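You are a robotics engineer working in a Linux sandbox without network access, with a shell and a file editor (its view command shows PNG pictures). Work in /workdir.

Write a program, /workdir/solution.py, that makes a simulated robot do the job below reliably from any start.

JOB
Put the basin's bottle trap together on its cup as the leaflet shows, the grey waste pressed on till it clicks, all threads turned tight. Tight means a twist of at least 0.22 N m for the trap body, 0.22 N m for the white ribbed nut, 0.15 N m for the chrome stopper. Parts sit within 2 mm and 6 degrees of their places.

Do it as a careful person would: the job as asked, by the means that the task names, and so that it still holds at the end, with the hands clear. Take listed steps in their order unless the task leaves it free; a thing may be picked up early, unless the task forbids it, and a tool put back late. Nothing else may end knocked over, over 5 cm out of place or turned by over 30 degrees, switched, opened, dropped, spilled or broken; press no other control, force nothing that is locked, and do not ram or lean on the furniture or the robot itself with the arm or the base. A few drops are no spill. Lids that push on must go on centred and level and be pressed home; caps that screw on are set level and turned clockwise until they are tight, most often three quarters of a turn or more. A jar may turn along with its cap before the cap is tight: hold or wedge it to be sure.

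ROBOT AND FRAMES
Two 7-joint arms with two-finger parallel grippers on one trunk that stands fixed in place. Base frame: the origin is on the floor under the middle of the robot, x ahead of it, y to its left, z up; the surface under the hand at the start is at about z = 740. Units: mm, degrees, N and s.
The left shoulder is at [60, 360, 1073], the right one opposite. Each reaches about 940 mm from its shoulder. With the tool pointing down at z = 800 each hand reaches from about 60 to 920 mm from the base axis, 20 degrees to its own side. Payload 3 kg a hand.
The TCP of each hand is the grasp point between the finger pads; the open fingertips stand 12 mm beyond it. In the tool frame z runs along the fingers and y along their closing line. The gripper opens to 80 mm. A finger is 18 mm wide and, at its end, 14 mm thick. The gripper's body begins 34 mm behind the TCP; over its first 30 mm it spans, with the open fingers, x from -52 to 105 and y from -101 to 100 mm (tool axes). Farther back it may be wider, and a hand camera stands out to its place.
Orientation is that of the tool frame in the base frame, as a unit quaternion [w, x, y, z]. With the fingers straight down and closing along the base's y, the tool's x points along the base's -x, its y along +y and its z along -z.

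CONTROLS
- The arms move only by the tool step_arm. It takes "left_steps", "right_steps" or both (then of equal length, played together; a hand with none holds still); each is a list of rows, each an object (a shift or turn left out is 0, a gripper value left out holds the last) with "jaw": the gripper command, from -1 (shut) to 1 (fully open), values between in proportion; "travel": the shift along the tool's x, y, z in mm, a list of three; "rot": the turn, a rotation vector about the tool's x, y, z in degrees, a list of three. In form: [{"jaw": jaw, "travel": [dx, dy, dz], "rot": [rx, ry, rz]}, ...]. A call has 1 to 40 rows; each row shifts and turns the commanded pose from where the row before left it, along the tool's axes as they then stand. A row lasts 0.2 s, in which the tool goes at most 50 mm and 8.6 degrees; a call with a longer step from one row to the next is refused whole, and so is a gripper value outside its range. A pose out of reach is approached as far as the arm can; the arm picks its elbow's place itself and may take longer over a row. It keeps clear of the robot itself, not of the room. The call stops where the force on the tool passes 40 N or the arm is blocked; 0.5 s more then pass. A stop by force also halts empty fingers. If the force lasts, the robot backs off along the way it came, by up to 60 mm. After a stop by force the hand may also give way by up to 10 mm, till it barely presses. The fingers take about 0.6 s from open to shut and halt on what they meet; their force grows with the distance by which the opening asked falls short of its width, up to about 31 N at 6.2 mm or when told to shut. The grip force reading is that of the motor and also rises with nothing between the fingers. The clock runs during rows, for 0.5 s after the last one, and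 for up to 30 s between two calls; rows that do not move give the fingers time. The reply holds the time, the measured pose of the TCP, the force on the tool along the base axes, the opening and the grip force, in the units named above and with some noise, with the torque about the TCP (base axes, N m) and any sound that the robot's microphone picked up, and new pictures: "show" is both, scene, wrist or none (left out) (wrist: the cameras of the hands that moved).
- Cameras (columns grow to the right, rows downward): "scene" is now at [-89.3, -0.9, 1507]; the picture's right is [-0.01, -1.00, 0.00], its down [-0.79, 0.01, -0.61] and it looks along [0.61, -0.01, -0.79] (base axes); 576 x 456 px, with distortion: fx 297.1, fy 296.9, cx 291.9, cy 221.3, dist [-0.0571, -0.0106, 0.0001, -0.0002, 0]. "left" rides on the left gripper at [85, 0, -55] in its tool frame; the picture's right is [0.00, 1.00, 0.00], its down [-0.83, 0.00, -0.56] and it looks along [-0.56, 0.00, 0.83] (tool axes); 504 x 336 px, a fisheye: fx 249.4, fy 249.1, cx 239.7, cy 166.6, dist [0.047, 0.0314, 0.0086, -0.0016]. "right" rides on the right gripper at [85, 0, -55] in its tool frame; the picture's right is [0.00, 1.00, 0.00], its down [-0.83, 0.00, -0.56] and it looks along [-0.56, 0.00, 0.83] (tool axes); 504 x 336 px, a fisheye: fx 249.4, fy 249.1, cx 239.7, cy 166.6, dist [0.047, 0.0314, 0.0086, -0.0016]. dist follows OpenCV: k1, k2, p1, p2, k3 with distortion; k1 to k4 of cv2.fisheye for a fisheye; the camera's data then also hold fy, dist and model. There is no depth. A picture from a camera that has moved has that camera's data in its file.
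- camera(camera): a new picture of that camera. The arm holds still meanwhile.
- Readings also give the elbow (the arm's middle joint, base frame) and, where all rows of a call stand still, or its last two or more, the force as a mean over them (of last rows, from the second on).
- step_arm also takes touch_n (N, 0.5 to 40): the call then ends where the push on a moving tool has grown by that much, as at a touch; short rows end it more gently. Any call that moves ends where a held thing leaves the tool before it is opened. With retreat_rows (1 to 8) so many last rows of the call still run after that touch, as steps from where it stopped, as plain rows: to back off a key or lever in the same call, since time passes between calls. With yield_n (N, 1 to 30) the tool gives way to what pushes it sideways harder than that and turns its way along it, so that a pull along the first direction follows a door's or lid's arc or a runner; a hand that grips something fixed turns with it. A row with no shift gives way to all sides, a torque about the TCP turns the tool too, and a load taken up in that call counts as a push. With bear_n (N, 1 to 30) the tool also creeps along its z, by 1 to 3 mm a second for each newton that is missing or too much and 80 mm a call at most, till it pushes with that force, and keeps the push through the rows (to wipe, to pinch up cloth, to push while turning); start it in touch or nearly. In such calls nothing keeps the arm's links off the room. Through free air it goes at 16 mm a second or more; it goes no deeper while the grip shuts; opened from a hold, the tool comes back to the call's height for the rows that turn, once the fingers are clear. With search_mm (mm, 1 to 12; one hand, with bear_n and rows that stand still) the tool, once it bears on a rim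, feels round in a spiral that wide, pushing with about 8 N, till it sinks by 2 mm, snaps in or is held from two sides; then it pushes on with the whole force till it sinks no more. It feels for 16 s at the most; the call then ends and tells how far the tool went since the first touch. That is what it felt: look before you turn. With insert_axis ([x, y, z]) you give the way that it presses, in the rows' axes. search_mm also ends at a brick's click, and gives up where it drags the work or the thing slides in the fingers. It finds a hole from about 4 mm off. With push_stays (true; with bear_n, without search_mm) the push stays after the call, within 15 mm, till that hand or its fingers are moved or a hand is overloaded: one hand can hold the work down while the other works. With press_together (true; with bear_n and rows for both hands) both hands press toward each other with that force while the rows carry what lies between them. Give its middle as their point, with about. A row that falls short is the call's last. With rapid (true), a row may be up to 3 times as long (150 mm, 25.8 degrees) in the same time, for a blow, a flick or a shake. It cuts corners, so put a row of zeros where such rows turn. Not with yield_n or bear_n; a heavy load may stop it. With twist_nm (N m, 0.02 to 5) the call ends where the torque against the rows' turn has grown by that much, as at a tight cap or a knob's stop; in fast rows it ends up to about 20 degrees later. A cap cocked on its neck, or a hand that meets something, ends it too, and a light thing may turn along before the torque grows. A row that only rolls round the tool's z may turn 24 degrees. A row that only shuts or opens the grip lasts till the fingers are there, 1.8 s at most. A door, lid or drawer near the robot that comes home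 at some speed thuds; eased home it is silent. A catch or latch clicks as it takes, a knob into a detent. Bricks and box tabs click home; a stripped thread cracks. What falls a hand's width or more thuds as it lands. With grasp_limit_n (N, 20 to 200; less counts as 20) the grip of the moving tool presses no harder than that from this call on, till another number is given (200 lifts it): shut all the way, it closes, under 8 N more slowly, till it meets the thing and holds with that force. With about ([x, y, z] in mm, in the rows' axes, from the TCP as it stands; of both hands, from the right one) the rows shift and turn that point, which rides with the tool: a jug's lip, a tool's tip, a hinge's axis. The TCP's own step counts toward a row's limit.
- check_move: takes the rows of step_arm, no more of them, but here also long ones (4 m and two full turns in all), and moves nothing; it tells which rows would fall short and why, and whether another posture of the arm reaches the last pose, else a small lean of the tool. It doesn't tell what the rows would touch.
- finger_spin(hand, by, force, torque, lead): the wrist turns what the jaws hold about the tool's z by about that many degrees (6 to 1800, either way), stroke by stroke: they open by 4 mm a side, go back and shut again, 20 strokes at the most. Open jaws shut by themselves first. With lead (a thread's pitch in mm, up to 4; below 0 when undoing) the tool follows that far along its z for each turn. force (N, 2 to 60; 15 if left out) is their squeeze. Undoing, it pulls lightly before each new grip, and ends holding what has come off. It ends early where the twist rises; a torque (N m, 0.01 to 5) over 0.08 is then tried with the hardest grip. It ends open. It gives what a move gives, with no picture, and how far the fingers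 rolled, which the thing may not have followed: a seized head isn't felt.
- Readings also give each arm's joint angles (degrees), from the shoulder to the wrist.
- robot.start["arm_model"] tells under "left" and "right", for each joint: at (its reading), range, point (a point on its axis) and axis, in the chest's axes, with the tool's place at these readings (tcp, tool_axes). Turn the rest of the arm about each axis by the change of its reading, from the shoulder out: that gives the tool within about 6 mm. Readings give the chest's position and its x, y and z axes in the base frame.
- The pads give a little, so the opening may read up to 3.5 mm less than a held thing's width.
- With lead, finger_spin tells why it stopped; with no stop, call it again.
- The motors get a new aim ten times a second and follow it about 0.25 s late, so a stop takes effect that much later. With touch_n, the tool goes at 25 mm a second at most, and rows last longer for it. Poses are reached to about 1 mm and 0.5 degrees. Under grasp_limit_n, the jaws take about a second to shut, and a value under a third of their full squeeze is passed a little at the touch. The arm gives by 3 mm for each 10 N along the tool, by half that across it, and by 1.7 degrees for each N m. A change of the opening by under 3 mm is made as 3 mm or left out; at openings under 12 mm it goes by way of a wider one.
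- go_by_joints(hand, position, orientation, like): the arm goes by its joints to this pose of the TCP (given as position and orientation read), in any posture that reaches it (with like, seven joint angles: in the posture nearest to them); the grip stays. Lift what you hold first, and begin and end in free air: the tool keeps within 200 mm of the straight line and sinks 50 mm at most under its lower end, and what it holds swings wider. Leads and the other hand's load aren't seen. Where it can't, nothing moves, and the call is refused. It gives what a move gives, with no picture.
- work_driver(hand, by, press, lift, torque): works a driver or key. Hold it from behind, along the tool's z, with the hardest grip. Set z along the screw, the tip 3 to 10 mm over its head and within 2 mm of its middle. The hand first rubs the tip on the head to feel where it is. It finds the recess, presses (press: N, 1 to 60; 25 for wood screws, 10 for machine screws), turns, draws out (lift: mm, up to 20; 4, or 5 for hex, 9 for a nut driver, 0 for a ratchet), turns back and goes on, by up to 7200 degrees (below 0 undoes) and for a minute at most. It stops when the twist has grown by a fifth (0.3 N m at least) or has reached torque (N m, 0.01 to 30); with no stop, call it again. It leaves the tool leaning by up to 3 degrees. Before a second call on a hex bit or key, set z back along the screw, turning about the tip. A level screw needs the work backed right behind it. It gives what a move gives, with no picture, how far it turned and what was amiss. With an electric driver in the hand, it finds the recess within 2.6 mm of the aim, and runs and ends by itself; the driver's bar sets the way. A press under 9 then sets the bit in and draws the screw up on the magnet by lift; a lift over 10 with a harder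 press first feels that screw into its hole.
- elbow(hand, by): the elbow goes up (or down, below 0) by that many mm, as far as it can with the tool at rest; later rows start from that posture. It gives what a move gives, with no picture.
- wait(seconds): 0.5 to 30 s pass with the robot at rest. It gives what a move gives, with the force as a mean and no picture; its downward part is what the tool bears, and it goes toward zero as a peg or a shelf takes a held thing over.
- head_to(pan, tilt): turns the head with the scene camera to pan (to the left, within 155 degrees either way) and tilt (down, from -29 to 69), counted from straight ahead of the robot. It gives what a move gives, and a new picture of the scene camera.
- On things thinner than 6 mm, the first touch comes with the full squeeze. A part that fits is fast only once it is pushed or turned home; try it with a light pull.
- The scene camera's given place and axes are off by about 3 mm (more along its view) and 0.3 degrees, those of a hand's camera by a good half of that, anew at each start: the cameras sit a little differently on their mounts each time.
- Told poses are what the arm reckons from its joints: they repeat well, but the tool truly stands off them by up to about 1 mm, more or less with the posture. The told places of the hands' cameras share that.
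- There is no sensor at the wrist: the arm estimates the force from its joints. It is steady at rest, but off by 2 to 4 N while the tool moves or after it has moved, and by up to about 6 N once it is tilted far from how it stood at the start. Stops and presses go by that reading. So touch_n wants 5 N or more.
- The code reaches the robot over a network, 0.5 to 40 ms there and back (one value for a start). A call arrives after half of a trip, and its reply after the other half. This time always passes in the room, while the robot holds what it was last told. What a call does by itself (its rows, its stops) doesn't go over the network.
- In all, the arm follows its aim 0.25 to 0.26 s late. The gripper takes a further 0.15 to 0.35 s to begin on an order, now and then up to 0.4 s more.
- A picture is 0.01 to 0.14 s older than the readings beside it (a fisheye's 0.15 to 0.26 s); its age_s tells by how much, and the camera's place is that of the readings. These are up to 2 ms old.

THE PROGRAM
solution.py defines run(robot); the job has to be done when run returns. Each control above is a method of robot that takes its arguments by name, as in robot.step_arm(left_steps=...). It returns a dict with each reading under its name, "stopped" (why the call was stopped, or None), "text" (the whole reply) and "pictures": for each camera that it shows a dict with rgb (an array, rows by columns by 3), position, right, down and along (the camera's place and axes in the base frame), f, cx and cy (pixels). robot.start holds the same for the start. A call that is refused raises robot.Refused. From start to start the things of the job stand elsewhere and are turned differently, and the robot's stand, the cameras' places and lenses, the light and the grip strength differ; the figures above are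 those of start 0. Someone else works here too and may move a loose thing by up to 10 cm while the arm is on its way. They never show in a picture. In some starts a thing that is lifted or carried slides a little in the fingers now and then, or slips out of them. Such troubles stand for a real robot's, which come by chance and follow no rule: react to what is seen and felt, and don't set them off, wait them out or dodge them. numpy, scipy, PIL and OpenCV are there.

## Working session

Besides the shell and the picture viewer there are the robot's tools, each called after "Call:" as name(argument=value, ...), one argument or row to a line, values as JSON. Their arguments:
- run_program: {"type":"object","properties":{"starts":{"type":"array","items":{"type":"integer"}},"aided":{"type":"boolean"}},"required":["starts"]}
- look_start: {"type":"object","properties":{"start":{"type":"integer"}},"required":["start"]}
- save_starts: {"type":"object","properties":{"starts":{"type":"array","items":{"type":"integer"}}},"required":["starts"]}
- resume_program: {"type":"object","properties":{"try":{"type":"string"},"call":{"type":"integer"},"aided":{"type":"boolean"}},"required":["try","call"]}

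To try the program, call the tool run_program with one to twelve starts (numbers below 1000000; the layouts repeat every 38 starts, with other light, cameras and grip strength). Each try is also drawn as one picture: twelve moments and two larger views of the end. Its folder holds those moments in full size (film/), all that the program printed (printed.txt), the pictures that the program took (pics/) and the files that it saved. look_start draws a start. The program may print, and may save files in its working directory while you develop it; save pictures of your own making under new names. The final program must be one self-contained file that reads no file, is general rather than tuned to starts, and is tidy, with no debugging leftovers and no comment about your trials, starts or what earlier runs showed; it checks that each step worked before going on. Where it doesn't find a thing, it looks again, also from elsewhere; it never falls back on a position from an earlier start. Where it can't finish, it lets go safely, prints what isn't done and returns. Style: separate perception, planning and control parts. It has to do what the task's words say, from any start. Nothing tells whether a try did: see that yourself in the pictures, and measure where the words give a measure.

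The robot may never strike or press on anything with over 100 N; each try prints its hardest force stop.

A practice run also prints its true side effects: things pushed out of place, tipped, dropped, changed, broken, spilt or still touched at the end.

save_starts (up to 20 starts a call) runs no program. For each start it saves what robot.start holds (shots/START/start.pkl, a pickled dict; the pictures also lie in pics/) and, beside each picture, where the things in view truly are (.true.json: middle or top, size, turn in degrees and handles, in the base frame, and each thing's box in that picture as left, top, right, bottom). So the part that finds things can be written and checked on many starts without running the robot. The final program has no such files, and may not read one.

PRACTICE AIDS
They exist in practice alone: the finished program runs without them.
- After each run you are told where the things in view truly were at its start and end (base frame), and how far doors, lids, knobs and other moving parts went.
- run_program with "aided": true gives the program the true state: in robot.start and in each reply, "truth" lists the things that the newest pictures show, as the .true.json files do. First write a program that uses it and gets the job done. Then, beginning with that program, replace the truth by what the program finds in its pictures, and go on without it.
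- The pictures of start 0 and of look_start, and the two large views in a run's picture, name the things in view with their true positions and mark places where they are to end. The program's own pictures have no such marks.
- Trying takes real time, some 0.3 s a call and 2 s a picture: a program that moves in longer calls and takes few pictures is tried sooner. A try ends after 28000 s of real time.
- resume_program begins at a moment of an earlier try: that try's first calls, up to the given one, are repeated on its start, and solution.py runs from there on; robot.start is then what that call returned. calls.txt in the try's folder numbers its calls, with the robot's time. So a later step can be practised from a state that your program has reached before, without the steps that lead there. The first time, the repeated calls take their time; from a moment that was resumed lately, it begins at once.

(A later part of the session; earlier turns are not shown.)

View /workdir/v.png

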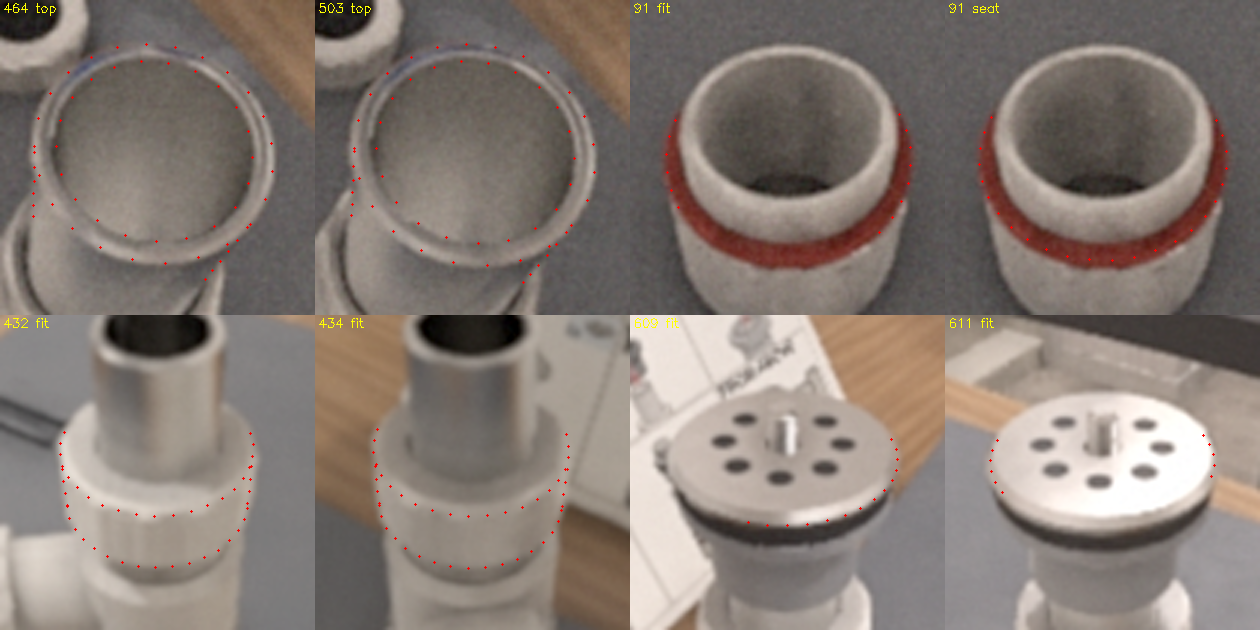

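```bash
cd /workdir && ls src dev && wc -l src/*.py && cat src/e_job.py
```

```text
dev:
build.sh
crop.py
data.py
dbg.py
e1.py
e10.py
e11.py
e12.py
e13.py
e14.py
e15.py
e16.py
e17.py
e18.py
e19.py
e2.py
e20.py
e21.py
e22.py
e23.py
e24.py
e25.py
e3.py
e4.py
e5.py
e6.py
e7.py
e8.py
e9.py
ed.py
kin0.py
layouts.py
lg.py
lib0.py
lib1.py
measure.py
mont.py
off.py
pics.py
ref
resume.sh
sm.py
survey.py
t_inspect.py
vis0.py
x0.py
x1.py

src:
a_geometry.py
b_perception.py
b_search.py
b_tracking.py
c_planning.py
c_plans.py
d_control.py
e_job.py
  393 src/a_geometry.py
  251 src/b_perception.py
  228 src/b_search.py
   67 src/b_tracking.py
  150 src/c_planning.py
  229 src/c_plans.py
  249 src/d_control.py
  450 src/e_job.py
 2017 total


# ======================================================================
# The job
# ======================================================================

ATTEMPTS = 4
SURE = 0.2                # the least fitness at which a sighting is believed
FINGERTIP = 12.0          # beyond the TCP


class Lookout:
    """Keeps the world up to date by looking."""

    def __init__(self, rig):
        self.rig, self.world = rig, rig.world

    def read_room(self):
        world = self.world
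        views = [View(self.rig.robot.start['pictures']['scene'])]
        world.board = find_board(views)
        world.wall = find_wall(views, world.board)
        for hand in self.rig.hands:
            hand.park()
        views = [self.rig.look_ahead()]
        world.board = find_board(views)
        world.wall, world.leaflet = find_wall(views, world.board), find_leaflet(views, world.board)
        views = self.overviews(world.board @ shift(35), (95, 270))
        world.board = find_board(views, world.board)
        self.search(views, list(PARTS), world.board @ shift(40), (224, 450))
        world.rails = [Thing(RAILS, shift(*world.things[name].middle[:2], BOARD_Z))
                       for name in ON_RAILS if name in world.things]

    def overviews(self, frame, half):
        """Pictures from above of an area of the table."""
        grid = plan_grid(frame, half, 185).swapaxes(0, 1)
        grid[1::2] = grid[1::2, ::-1].copy()
        ahead, views = heading_of(self.world.board[:3, 0]), []
        for target in grid.reshape(-1, 3):
            try:
                views.append(self.rig.look_at(target, 300, elevations=(78, 68), headings=(ahead, ahead + 180)))
            except Trouble as trouble:
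                print(f'An overview is left out: {trouble}.')
        return views

    def search(self, views, names, frame, half):
        found = find_parts(views, self.world, names, frame, half) if views else {}
        self.world.things.update({name: thing for name, (_, thing) in found.items()})

    def locate(self, name):
        """Finds exactly how a part lies, searching ever more widely if need be. Gives the close views of it."""
        world = self.world
        for area in ('spot', 'near', 'table'):
            if area == 'near' and name in world.things:
                frame = placed(world.board, world.things[name].middle)
                self.search(self.rig.look_round(frame[:3, 3], 300, (78, 65)), [name], frame, (140, 140))
            elif area == 'table':
                frame, loose = world.board @ shift(60), list(PARTS)[list(PARTS).index(name):]
                self.search(self.overviews(frame, (185, 462)), loose, frame, (290, 580))
            if name in world.things:
                middle = world.things[name].middle
                views = self.rig.look_round(middle, 150 + SHAPES[name].reach, (75, 60, 48))
                sighting = study_part(views, world, name, middle)
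                if sighting and sighting[0] > SURE:
                    world.things[name] = sighting[1]
                    return views
        raise Trouble(f'the {PARTS[name].title} is nowhere to be seen')

    def locate_trap(self, shape):
        """Finds where the trap stands and how it is turned, going by that shape. Gives the views of it."""
        trap = self.world.things['cup']
        for radius, distance in ((14, 150), (112, 250), (14, 150)):
            height = trap.shape.height
            views = self.rig.look_round(trap.middle + height / 5 * Z, distance + height / 3, (45, 55))
            score, pose = find_trap(views, Thing(shape, trap.pose), radius)
            if score > SURE:
                trap.pose = pose
                if radius < 20:
                    return views
        raise Trouble('the trap is not standing where it can be seen')

    def inspect(self, name):
        """The pose in which a part sits on the trap, in the trap's frame; None if it is not on it."""
        trap, below = self.world.things['cup'], built(name, False)
        views = self.locate_trap(built(name) if name == 'body' else below)
        score, pose = find_on_trap(views, self.world.board, Thing(below, trap.pose), name)
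        print('   inspect', name, round(score, 2), (pose[:3, 3] - PARTS[name].seat * Z).round(1), tilt_of(pose).round(1))
        if score < 0.4:
            trap.shape = below
            return None
        trap.shape = below.topped(SHAPES[name], pose[2, 3] if pose[2, 3] > PARTS[name].seat + 2 else PARTS[name].seat)
        self.world.things.pop(name, None)
        return pose


class Fitter:
    """Puts the trap together, part by part."""

    def __init__(self, rig):
        self.rig, self.world, self.lookout = rig, rig.world, Lookout(rig)
        self.done = []
        self.aim_off = np.zeros(3)    # along the tool's axes, learnt from where a ring has caught on the rim

    @property
    def trap(self):
        return self.world.things['cup']

    # Picking up and setting down

    def pick(self, name):
        """Grips a loose part and lifts it. Gives the hand that holds it."""
        world, part = self.world, PARTS[name]
        views = self.lookout.locate(name)
        hand, plan = self.rig.choose(f'grip the {part.title}', lambda hand: plan_pick(world, hand, name))
        hand.set_gap(part.opening)
        hand.travel(plan.tool @ shift(z=-STAND_OFF), plan.joints)
        thing, view = world.things[name], hand.look()
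        pose = fit(thing.shape, thing.pose, views + [view], (2, 2, 0.3, 0, 0, 0))
        if fitness(thing.shape, pose, [view]) < 0.5 * fitness(thing.shape, pose, views):
            raise Trouble(f'the {part.title} no longer lies as it did')
        grip = inverse(thing.pose) @ plan.tool
        hand.move(pose @ grip @ shift(z=-35))
        hand.feel(pose @ grip, stride=3.0)
        if norm((pose @ grip - hand.pose)[:3, 3]) > 4:
            raise Trouble(f'the fingers met something on the way to the {part.title}')
        self.take_hold(hand, part)
        x, _, z = (inverse(hand.pose) @ pose @ grip)[:3, 3]
        hand.load = Thing(world.things.pop(name).shape, shift(x, 0, z) @ inverse(grip))
        self.check_load(hand, name, hand.look(hand.rows_to(moved(hand.commanded, STAND_OFF * Z), 12.0)))
        return hand

    def check_load(self, hand, name, view):
        """Makes sure that the part is still held, and notes how it sits in the fingers."""
        if not hand.holds(PARTS[name]):
            raise Trouble(f'the {PARTS[name].title} slipped out of the fingers')
        if not PARTS[name].soft:
            hand.load = find_load(view, name, hand.load)

    def set_down(self, hand, name, to_work=False):
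        """Rests the held part on the board: where it can be gripped better, or where the trap is to be built."""
        world, hands, title = self.world, self.rig.hands, PARTS[name].title
        plan = (plan_set_down(world, hand, name, *plan_work_spots(world, hands)) if to_work
                else plan_set_down(world, hand, name, *plan_spare_spots(world, hand), hands))
        if plan is None:
            raise Trouble(f'there is no room to set the {title} down')
        hand.travel(moved(plan.tool, STAND_OFF * Z), plan.joints)
        hand.rise(20 - STAND_OFF, 12.0)
        hand.press(30, 9.0)
        world.things[name] = Thing(hand.load.shape, hand.pose @ hand.load.pose)
        hand.let_go(PARTS[name])
        hand.move(hand.commanded @ shift(z=-STAND_OFF))

    def fetch(self, name):
        """Gives a hand that holds the part straight from above, after as many new grips as that takes."""
        for _ in range(5):
            hand = self.pick(name)
            if lean_of(hand.load.pose) < 5:
                return hand
            self.set_down(hand, name)
        raise Trouble(f'the {PARTS[name].title} cannot be gripped straight')

    # Putting parts on

    def take_aim(self, hand, name):
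        """Brings the held part over the trap, after a look at both from next to there."""
        trap = self.trap
        for _ in range(2):
            plan = plan_over(self.world, hand, trap.shape.height + 18, inverse(hand.load.pose),
                             WOUND_UP if PARTS[name].pitch else -20, aside=AIM_ASIDE)
            if plan is None:
                raise Trouble(f'the {hand.side} hand cannot get over the trap')
            hand.travel(plan.tool @ shift(-AIM_ASIDE), plan.joints)
            view = hand.look()
            self.check_load(hand, name, view)
            score, pose = find_top([view], trap, [Thing(hand.load.shape, view.tool @ hand.load.pose)])
            if score > SURE:
                trap.pose = pose
                return hand.move(plan.tool)
            self.lookout.locate_trap(trap.shape)
        raise Trouble('the top of the trap cannot be made out')

    def bring_over(self, hand, height, within=0.2):
        """Holds the part level, with its foot over the middle of the trap at that height."""
        goal = placed(levelled(hand.commanded @ hand.load.pose), self.trap.pose[:3, 3] + height * Z)
        hand.align(goal @ inverse(hand.load.pose) @ shift(*self.aim_off), within)

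    def height_of_load(self, hand):
        return (hand.pose @ hand.load.pose - self.trap.pose)[2, 3]

    def lower(self, hand, name):
        """Lowers the held part onto the trap as far as it goes easily; tells whether it got past the trap's rim."""
        part = PARTS[name]
        if part.soft:
            self.bring_over(hand, part.meets + 4, within=2)
            hand.load = find_load(hand.look([{}] * 3), name, hand.load)
        self.bring_over(hand, part.meets + 2.5)
        hand.press(self.height_of_load(hand) - part.lands, 9.0)
        height = self.height_of_load(hand)
        print('   landed', name, round(height - part.lands, 1), (hand.pose @ hand.load.pose - self.trap.pose)[:2, 3].round(1))
        if not part.aside:
            return part.soft or height < max(part.meets - 5, (part.meets + part.lands) / 2)
        slant = find_ring_slant(hand.look(), hand.load, self.trap)
        if norm(slant) > 3:
            self.aim_off -= 0.5 * slant / norm(slant)
        return norm(slant) <= 3

    def put_on(self, hand, name):
        """Leaves the held part on the trap, started in its thread or its fit."""
        part = PARTS[name]
        for _ in range(1 if part.ring else 3):
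            self.take_aim(hand, name)
            if self.lower(hand, name):
                break
            hand.rise(self.trap.shape.height + 18 - self.height_of_load(hand), 4.0)
        else:
            raise Trouble(f'the {part.title} caught on the rim')
        if part.pitch:
            self.stroke(hand, part, min(STROKE, hand.joints[6] - RUN_OUT), 2.5)
        elif name in ('waste', 'gasket'):
            hand.press(part.lands - part.seat + 3, 18.0)
            print('   pushed', name, round(self.height_of_load(hand) - part.seat, 1))
        self.trap.shape = self.trap.shape.topped(SHAPES[name], self.height_of_load(hand))
        hand.let_go(part)
        hand.rise(STAND_OFF)

    def come_over(self, height, gap, **wishes):
        """Gives an empty hand that stands centred over the trap, with its fingertips at that height."""
        hand, plan = self.rig.choose('get over the trap', lambda hand: plan_over(
            self.world, hand, height + FINGERTIP + 15, TOOL_DOWN, **wishes))
        hand.set_gap(gap)
        hand.travel(plan.tool, plan.joints)
        hand.align(moved(plan.tool, -15 * Z), within=0.5)
        return hand

    def press_down(self, name, pose, heading):
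        """Presses a part down with the fingertips, on the two sides that lie along that heading.

        A ring that still stands over the rim is only pressed flush with it, which keeps it from tipping.
        """
        part = PARTS[name]
        gap, face = part.press
        top = carry(pose, SHAPES[name].hull)[:, 2].max()
        if part.ring and top > part.meets + 1.5:
            gap -= 10
        above = max(self.trap.shape.height, top) + 3
        hand = self.come_over(above, gap, headings=(heading - 90, heading + 90))
        start = hand.commanded
        hand.press(above - part.seat - face, 32.0)
        print('   press', name, gap, round(hand.pose[2, 3] - BOARD_Z - FINGERTIP - face - part.seat, 1))
        hand.move(moved(start, 10 * Z))

    def take_off(self, name, pose):
        """Pinches a ring that hangs askew on the trap by its two level sides, and lays it on the board."""
        part, ring, heading = PARTS[name], Thing(SHAPES[name], self.trap.pose @ pose), heading_of(pose[:3, 2])
        hand = self.come_over(self.trap.shape.height + 15, 70, headings=(heading, heading + 180))
        hand.feel(placed(hand.commanded, ring.middle + (FINGERTIP - 2.5) * Z))
        hand.set_gap(part.width if part.soft else part.press[0])
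        hand.load = Thing(ring.shape, inverse(hand.pose) @ ring.pose)
        self.trap.shape = built(name, False)
        hand.rise(STAND_OFF, 4.0)
        self.set_down(hand, name)

    def seat(self, name, pose):
        """Presses a part until it is seen to be home, or on its thread. Gives its pose there."""
        part = PARTS[name]
        for presses in range(7):
            if pose is None:
                raise Trouble(f'the {part.title} is not on the trap')
            level, height = tilt_of(pose) < 4.5, pose[2, 3]
            if level and (height < part.lands + 2 if part.pitch else presses and height < part.seat + 1.5):
                return pose
            hanging = part.ring and carry(pose, SHAPES[name].hull)[:, 2].max() > part.meets + 4
            if hanging and (presses > 2 or tilt_of(pose) > 19):
                self.take_off(name, pose)
                break
            self.press_down(name, pose, heading_of(pose[:3, 2]) if tilt_of(pose) > 2 else 70 * presses)
            pose = self.lookout.inspect(name)
        raise Trouble(f'the {part.title} does not go home')

    # Threads

    def stroke(self, hand, part, degrees, give):
        """Turns the gripped part clockwise, leaning on it till the arm gives by so much, to keep the cup still."""
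        hand.go([{'travel': [0, 0, give + part.pitch * degrees / 360]}, *hand.roll(degrees), {'travel': [0, 0, -give]}])

    def come_round(self, name, height, roll):
        """Gives a hand with its open fingers round a part that sits at that height on the trap."""
        part, trap = PARTS[name], self.trap
        hand = self.come_over(trap.shape.height + 4, part.opening, roll=roll)
        if hand.feel(moved(hand.commanded, (BOARD_Z + height + part.grip - hand.pose[2, 3]) * Z), 10.0, 3.0):
            raise Trouble(f'the fingers met something on the way to the {part.title}')
        return hand

    def take_hold(self, hand, part):
        hand.grip(part)
        if not hand.holds(part):
            raise Trouble(f'the fingers shut to {hand.gap:.0f} mm on the {part.title}')

    def leave_trap(self, hand, part):
        hand.let_go(part)
        self.trap.pose = placed(self.trap.pose, [*hand.pose[:2, 3], BOARD_Z])
        hand.rise(STAND_OFF)

    def screw_down(self, name, height):
        """Runs a part down its thread, stroke by stroke, with the trap standing free."""
        part = PARTS[name]
        lead = part.pitch * STROKE / 360
        hand, due = self.come_round(name, height, WOUND_UP - 90), height
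        while True:
            score, pose = find_between_fingers(hand.look(), name, shift(*hand.pose[:2, 3], BOARD_Z + height))
            if score < SURE:
                raise Trouble(f'the {part.title} is not between the fingers')
            height = pose[2, 3] - BOARD_Z
            print('   stroke', (pose - hand.pose)[:2, 3].round(1), round(height - part.seat, 1), round(due - part.seat, 1), round(score, 2))
            if due < part.seat - (1.2 if height < part.seat + 1.2 else 8):
                break
            upright = levelled(hand.commanded @ TOOL_DOWN) @ TOOL_DOWN
            hand.go(hand.rows_to(placed(upright, pose[:3, 3] + part.grip * Z), 10.0) + hand.roll(-90))
            self.take_hold(hand, part)
            behind = height - max(due, part.seat)
            self.stroke(hand, part, STROKE, np.clip(3 * behind, 2.5, 8))
            hand.let_go(part)
            hand.go(hand.roll(90 - STROKE))
            due, height = due - lead, max(height - lead, part.seat)
        self.leave_trap(hand, part)

    def tighten(self, name):
        """Turns a part tight with one hand while the other holds the trap from the side."""
        part = PARTS[name]
        for _ in range(5):
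            pose = self.seat(name, self.lookout.inspect(name))
            hand = self.come_round(name, pose[2, 3], -20)
            holder = self.rig.other(hand)
            self.world.idle_arm = None
            if hold := plan_hold(self.world, hand, holder, name):
                break
            self.take_hold(hand, part)
            self.stroke(hand, part, 80, 0)
            self.leave_trap(hand, part)
        else:
            raise Trouble('there is no room to hold the trap')
        roll, lift, plan = hold
        print('   hold', round(roll), lift, round(plan.cost, 1), (plan.tool[:3, 3] - self.trap.pose[:3, 3]).round(), plan.tool[:3, 2].round(2))
        hand.go(hand.roll(roll))
        self.take_hold(hand, part)
        stand_off = plan.tool @ shift(z=-HOLDER_STAND_OFF)
        holder.travel(stand_off, plan.joints)
        hand.rise(lift, 10.0)
        holder.move(plan.tool @ shift(z=-50))
        if holder.feel(plan.tool, 10.0, 4.0):
            raise Trouble('the holding hand met something on its way')
        holder.set_gap(0)
        self.twist(hand, holder, part)
        holder.set_gap(80)
        holder.move(stand_off)
        if lift:
            hand.rise(8 - lift, 10.0)
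            hand.press(12, 8.0)
        self.leave_trap(hand, part)
        holder.park()

    def twist(self, hand, holder, part):
        """Turns the gripped part in small steps until the hands feel well over the twist that it must have."""
        def felt():
            return np.array([hand.reading('ft_torque')[2], -holder.reading('ft_torque')[2]])

        for _ in range(16):
            hand.go([{}] * 3)
            idle, twists = felt(), [np.zeros(2)]
            for _ in range(TIGHTENING_TURN // 3):
                hand.go(hand.roll(3, stride=1) + [{}] * 3)
                twists.append(felt() - idle)
                if min(np.mean(twists[-2:], 1)) > 2.1 * part.tight:
                    print('   twists', *np.round(twists, 2).T)
                    return
            print('   twists', *np.round(twists, 2).T)
            hand.let_go(part)
            hand.go(hand.roll(-TIGHTENING_TURN))
            self.take_hold(hand, part)
        raise Trouble(f'the {part.title} does not get tight')

    # The whole

    def fit_part(self, name, anew):
        """Takes a part from where it lies to its place; `anew` tells that it may be on the trap already."""
        if name == 'cup':
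            self.set_down(self.fetch(name), name, to_work=True)
            self.trap.pose = shift(*self.trap.pose[:2, 3], BOARD_Z)
            self.lookout.locate_trap(self.trap.shape)
            return
        if not anew or (pose := self.lookout.inspect(name)) is None:
            self.put_on(self.fetch(name), name)
            pose = self.lookout.inspect(name)
        pose = self.seat(name, pose)
        if PARTS[name].pitch:
            self.screw_down(name, pose[2, 3])
            self.tighten(name)
            self.seat(name, self.lookout.inspect(name))

    def free_hand(self, hand, name):
        """After a mishap: leaves a hand empty and clear, with what it held resting on the trap or the board."""
        part, trap = PARTS[name], self.world.things.get('cup') if name != 'cup' else None
        pose, gripping = hand.pose @ (hand.load.pose if hand.load else np.eye(4)), hand.holds(part)
        offset = (pose - trap.pose)[:3, 3] if trap else np.full(3, np.inf)
        at_trap = norm(offset[:2]) < 12 and offset[2] < part.meets - 5
        if hand.load and gripping and not at_trap:
            hand.rise(min(max(1040 - hand.pose[2, 3], 0), STAND_OFF), 6.0)
            return self.set_down(hand, name)
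        if hand.load and not at_trap:
            self.world.things[name] = Thing(hand.load.shape, shift(*pose[:2, 3], BOARD_Z))
        elif gripping and lean_of(hand.pose) < 10:
            hand.press(150, 12.0)
        hand.load = None
        sideways = lean_of(hand.pose) > 65
        hand.set_gap(80 if sideways else min(hand.gap + 12, 80))
        if hand.pose[2, 3] < 1020:
            hand.feel(hand.commanded @ shift(z=-HOLDER_STAND_OFF if sideways else -STAND_OFF), 15.0, 5.0)

    def free_hands(self, name):
        for hand in sorted(self.rig.hands, key=lambda hand: -lean_of(hand.pose)):
            if hand.load or not hand.parked:
                self.free_hand(hand, name)

    def finish_part(self, name):
        """Fits a part, trying anew after each mishap."""
        self.aim_off = np.zeros(3)
        for attempt in range(ATTEMPTS):
            try:
                if attempt:
                    self.free_hands(name)
                return self.fit_part(name, attempt > 0)
            except Trouble as trouble:
                print(f'While fitting the {PARTS[name].title}: {trouble}.')
        raise Trouble(f'the {PARTS[name].title} could not be fitted')

    def work(self):
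        self.lookout.read_room()
        for name in PARTS:
            self.finish_part(name)
            self.done.append(name)
        for hand in self.rig.hands:
            hand.park()


def run(robot):
    fitter = Fitter(Rig(robot))
    try:
        fitter.work()
    except Trouble as trouble:
        print('Trouble', trouble)
```

```bash
cd /workdir && cat src/d_control.py src/b_tracking.py
```

```text
# ======================================================================
# Control
# ======================================================================

class Refusal(Trouble):
    """The robot did not take a call."""


def touched(reply):
    """Whether a call ended at the touch that it was told to feel for."""
    return 'as much as was asked' in (reply['stopped'] or '')


class Rig:
    """The robot and its newest readings."""

    def __init__(self, robot):
        self.robot = robot
        self.readings = dict(robot.start)
        self.sounds = ''
        self.world = World()
        chest = shift(*robot.start['chest position'])
        chest[:3, :3] = np.array(robot.start['chest axes']).T
        self.hands = [Hand(self, side, Kinematics(robot.start['arm_model'][side], chest))
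                      for side in ('left', 'right')]

    def call(self, control, **arguments):
        try:
            reply = getattr(self.robot, control)(**arguments)
        except self.robot.Refused as refusal:
            raise Refusal(f'{control} was refused: {refusal}') from refusal
        self.readings.update(reply)
        self.sounds += str(reply.get('heard') or '')
        return reply

    def other(self, hand):
        return self.hands[hand is self.hands[0]]

    def choose(self, what, planner):
        """The hand for which the planner gives the cheaper Plan, and that Plan. The other arm makes way."""
        options = []
        for hand in self.hands:
            self.world.idle_arm = self.other(hand).parked_bulk
            if plan := planner(hand):
                options.append((hand, plan))
        if not options:
            raise Trouble(f'neither hand can {what}')
        hand, plan = min(options, key=lambda option: option[1].cost + 0.7 * option[0].parked)
        self.other(hand).park()
        self.world.idle_arm = self.other(hand).bulk()
        return hand, plan

    def look_at(self, target, distance, **wishes):
        """A picture of the target from whichever hand gets the better view."""
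        hand, plan = self.choose('get a view', lambda hand: plan_look(self.world, hand, target, distance, **wishes))
        hand.travel(plan.tool, plan.joints)
        return hand.look()

    def look_round(self, target, distance, elevations):
        """Two pictures of the target from different sides."""
        first = self.look_at(target, distance, elevations=elevations)
        return [first, self.look_at(target, distance, elevations=elevations, unlike=first.eye)]

    def look_ahead(self):
        """A picture of the table from the head."""
        return View(self.call('head_to', pan=0, tilt=46)['pictures']['scene'])


class Hand:
    """One arm with its gripper and its camera."""

    def __init__(self, rig, side, kinematics):
        self.rig, self.side, self.kinematics = rig, side, kinematics
        self.mount = find_mount(rig.robot.start['pictures'][side])
        self.load = None          # the held Thing, with its pose in the tool frame
        self.commanded = self.pose
        self.parked, self.parked_bulk = False, None

    def reading(self, name):
        return np.array(self.rig.readings[f'{self.side}_{name}'], float)

    @property
    def pose(self):
        pose = shift(*self.reading('position'))
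        pose[:3, :3] = Rotation.from_quat(np.roll(self.reading('orientation'), -1)).as_matrix()
        return pose

    @property
    def joints(self):
        return self.reading('joint angles')

    @property
    def gap(self):
        return float(self.reading('finger_gap'))

    def balls(self):
        """Balls in the tool frame that cover the hand and what it holds."""
        balls = hand_balls(self.gap)
        if self.load is None:
            return balls
        hull = carry(self.load.pose, self.load.shape.hull)
        return np.vstack([balls, np.c_[hull, np.ones(len(hull))]])

    def bulk(self):
        """Balls in the base frame that cover the hand and the forearm; a few big ones do for a parked hand."""
        middles, radii = self.kinematics.arm_balls(self.joints[None])
        balls = np.array([[0, 0, -70, 115.0], [0, 0, -180, 75]]) if self.parked else self.balls()
        return np.c_[np.vstack([middles[0], carry(self.pose, balls[:, :3])]), np.r_[radii, balls[:, 3]]]

    def play(self, rows, **options):
        """Runs rows of step_arm, up to the first stop."""
        self.parked = False
        for first in range(0, len(rows), 40):
            reply = self.rig.call('step_arm', **{f'{self.side}_steps': rows[first:first + 40]}, **options)
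            start = end = self.commanded
            for row in rows[first:first + 40]:
                end = end @ shift(*row.get('travel', ())) @ turn(row.get('rot', 0 * Z), 1)
            way = (end - start)[:3, 3]
            if touched(reply):
                end = moved(start, way * ((self.pose - start)[:3, 3] @ way) / (way @ way))
            elif reply['stopped'] or norm((self.pose - end)[:3, 3]) > 10 + norm(self.reading('ft_force')):
                end = self.pose
            self.commanded = end
            if reply['stopped']:
                break
        return reply

    def rows_to(self, target, stride, swivel=7.0):
        """Rows that lead straight from the present pose to the target."""
        change = inverse(self.commanded) @ target
        twist = Rotation.from_matrix(change[:3, :3]).as_rotvec()
        count = int(np.ceil(max(norm(change[:3, 3]) / stride, np.degrees(norm(twist)) / swivel, 1)))
        return [{'travel': (change[:3, 3] @ cv2.Rodrigues(twist * row / count)[0] / count).tolist(),
                 'rot': np.degrees(twist / count).tolist()} for row in range(count)]

    def go(self, rows, **options):
        """Runs rows that should meet nothing."""
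        return self.unhindered(self.play(rows, **options))

    def unhindered(self, reply):
        if reply['stopped']:
            raise Trouble(f"the {self.side} hand was stopped: {reply['stopped']}")
        return reply

    def move(self, target, stride=25.0):
        """Goes straight to a pose through free air."""
        self.go(self.rows_to(target, stride))
        off = norm(self.pose[:3, 3] - target[:3, 3])
        if off > 12:
            raise Trouble(f'the {self.side} hand fell {off:.0f} mm short')

    def align(self, target, within=0.2):
        """Comes to a pose so that the foot of the load, or else the TCP, is exactly over its place.

        The joints stick a little, so the hand comes in the same way each time and aims off by what it missed.
        """
        foot = self.load.pose if self.load else np.eye(4)
        sideways = np.cross(Z, target[:3, 3] - self.kinematics.points[0])
        aim = target
        for attempt in range(8):
            self.move(moved(aim, 5 * sideways / norm(sideways) + 10 * Z), 12.0)
            self.go(self.rows_to(aim, 3.0) + [{}])
            miss = ((self.pose - target) @ foot)[:3, 3] * [1, 1, 0]
            if norm(miss) < within + 0.04 * attempt:
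                break
            aim = moved(aim, -miss / min(attempt + 1, 2))
        print('   aligned', attempt, miss[:2].round(2), (aim - target)[:2, 3].round(1))

    def feel(self, target, force=8.0, stride=2.0):
        """Goes straight toward a pose until it meets something with that force; tells whether it did."""
        reply = self.play(self.rows_to(target, stride), touch_n=force)
        if 'left the tool' in (reply['stopped'] or ''):
            self.unhindered(reply)
        return bool(reply['stopped'])

    def press(self, depth, force):
        """Goes down, by at most that depth and what the arm gives, until it pushes with that force."""
        depth += 0.7 * force
        stride = max(depth / 39.9, 1.0)
        return self.feel(moved(self.commanded, -depth * Z), force - 2 * stride, stride)

    def rise(self, height, stride=25.0):
        self.move(moved(self.commanded, height * Z), stride)

    def roll(self, degrees, stride=23.0):
        """Rows that turn the tool about its own axis; clockwise, when it points down."""
        count = int(np.ceil(abs(degrees) / stride))
        return [{'rot': [0, 0, degrees / count]}] * count if count else [{}]

    def travel(self, goal, joints):
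        """Goes to a pose anywhere; by way of its place of rest if the robot refuses the direct way."""
        try:
            self.swing(goal, joints)
        except Refusal:
            print('   refused')
            self.swing(*plan_rest(self.rig.world, self))
            self.swing(goal, joints)

    def swing(self, goal, joints):
        """Goes to a pose by the joints, round and over what is in the way."""
        self.rig.world.idle_arm = self.rig.other(self).bulk()
        route = plan_route(self.rig.world, self, goal, joints)
        if route is None:
            raise Trouble(f'no free way for the {self.side} hand')
        rise, end, end_joints = route
        if rise is not None:
            self.move(rise)
        self.parked = False
        postures = np.linspace(self.joints, end_joints, 2 + int(abs(end_joints - self.joints)[:6].max() / 70))[1:]
        for pose, posture in zip([*self.kinematics.forward(postures)[0][:-1], end], postures):
            reply = self.rig.call('go_by_joints', hand=self.side, position=pose[:3, 3].tolist(), like=posture.tolist(),
                                  orientation=np.roll(Rotation.from_matrix(pose[:3, :3]).as_quat(), 1).tolist())
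            self.commanded = self.pose if reply['stopped'] else pose
            self.unhindered(reply)
        if not np.allclose(end, goal):
            self.move(goal)

    def park(self):
        """Goes up and to its own side, out of the other arm's way."""
        if not self.parked:
            self.swing(*plan_rest(self.rig.world, self))
            if self.load is None:
                self.set_gap(80)
            self.parked = True
            self.parked_bulk = self.bulk()

    def set_gap(self, gap, limit=200):
        if abs(gap - self.gap) > 0.7:
            self.play([{'jaw': gap / 40 - 1}], grasp_limit_n=limit)

    def grip(self, part):
        self.set_gap(part.width if part.soft else 0, limit=20 if part.aside else 200)

    def let_go(self, part):
        self.load = None
        self.set_gap(min(max(part.opening, self.gap + 11), 80))

    def holds(self, part):
        """Whether the fingers feel something of the part's width between them."""
        if part.soft:
            return self.reading('grip_force') > 4 and self.gap > 25
        return self.reading('grip_force') > 10 and abs(self.gap - part.width) < 4 and self.gap > 1

    def look(self, rows=()):
        """A picture from this hand's camera, with the arm at rest after the rows."""
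        picture = self.go([*rows, {}], show='wrist')['pictures'][self.side]
        return View(picture, self.pose, self.mount, self.gap)


def find_load(view, name, load):
    """The part between the fingers, with its pose in the tool frame; `load` is how it was last known.

    One view tells turns and depth only roughly, so small changes in them are not believed.
    """
    def fitted(slack):
        return inverse(view.tool) @ fit(load.shape, view.tool @ load.pose, [view], slack, axes=view.tool[:3, :3])

    loose = fitted((3, 1.5, 3, 5, 5, 0) if PARTS[name].aside else (4, 0.3, 4, 0.5, 6, 4 * (name == 'body')))
    if axis_angle(loose, load.pose) > 4 or abs(loose - load.pose)[2, 3] > 2.5:
        return Thing(load.shape, loose)
    return Thing(load.shape, fitted((2, bool(PARTS[name].aside), 0, 0, 0, 4 * (name == 'body'))))


def find_top(views, trap, blockers=(), slack=4):
    """(fitness, pose) of the standing trap, from how its round top shows in the views."""
    crown = trap.shape.crown()
    pose = fit(crown, trap.pose, views, (slack, slack, 0, 0, 0, 0), blockers)
    return fitness(crown, pose, views, blockers), pose


def find_trap(views, trap, radius):
    """(fitness, pose) of the standing trap, anywhere within the radius and turned any way."""
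    trunk = trap.shape.crown(trap.shape.height)
    poses = [leap(trunk, moved(trap.pose, offset), views, np.array([6, 6, 0, 0, 0, 0]))
             for offset in plan_grid(np.eye(4), (radius, radius), 14).reshape(-1, 3) if norm(offset) <= radius + 7]
    pose = fit(trunk, max(poses, key=lambda pose: fitness(trunk, pose, views)), views, (3, 3, 0, 0, 0, 0))
    turned = max((pose @ turn(Z, heading) for heading in steps(120)), key=lambda pose: fitness(trap.shape, pose, views))
    return fitness(trunk, pose, views), turned


def find_on_trap(views, board, trap, name):
    """(score, pose in the trap's frame) of a part that has been put on it, anywhere on its way home."""
    part, shape, blockers = PARTS[name], SHAPES[name], [trap]
    colours = {view: colour_maps(view, board) for view in views}

    def likeness(pose):
        return colour_match(name, pose, views, colours, blockers)

    levels = [trap.pose @ shift(z=height) for height in np.arange(part.seat, part.meets + 4, 4)]
    askew = [level @ turn(Z, heading) @ turn(Y, tilt)
             for level in levels for heading in steps(8) for tilt in (10, 20, 32) if part.ring]
    found = [(0.0, shift(z=part.seat))]
    for guess in levels + sorted(askew, key=likeness)[-6:]:
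        pose = fit(shape, guess, views, (1, 1, 2.5, 4, 4, 0), blockers)
        local = inverse(trap.pose) @ pose
        if local[2, 3] > part.seat - 2.2:
            belief = np.sqrt(likeness(pose)) if part.ring else 1
            found.append((belief * fitness(shape.crown(), pose, views, blockers), local))
    return max(found, key=lambda entry: entry[0])


def find_between_fingers(view, name, guess):
    """(fitness, pose) of an upright part on the trap, seen between the open fingers."""
    shape = SHAPES[name].crown(SHAPES[name].height)
    pose = fit(shape, guess, [view], (2, 2, 1.5, 0, 0, 0))
    return fitness(shape, pose, [view]), pose


def find_ring_slant(view, load, trap):
    """How a ring that is held by its wall has been tipped by the trap: the lean of its axis, along the tool's axes."""
    pose = fit(load.shape, view.tool @ load.pose, [view], (0.5, 0.5, 2, 5, 5, 0), [trap], view.tool[:3, :3])
    pose = inverse(view.tool) @ pose
    print('   slant', (pose - load.pose)[:3, 3].round(1), np.degrees(pose - load.pose)[:2, 2].round(1))
    return np.degrees(pose - load.pose)[:3, 2]
```

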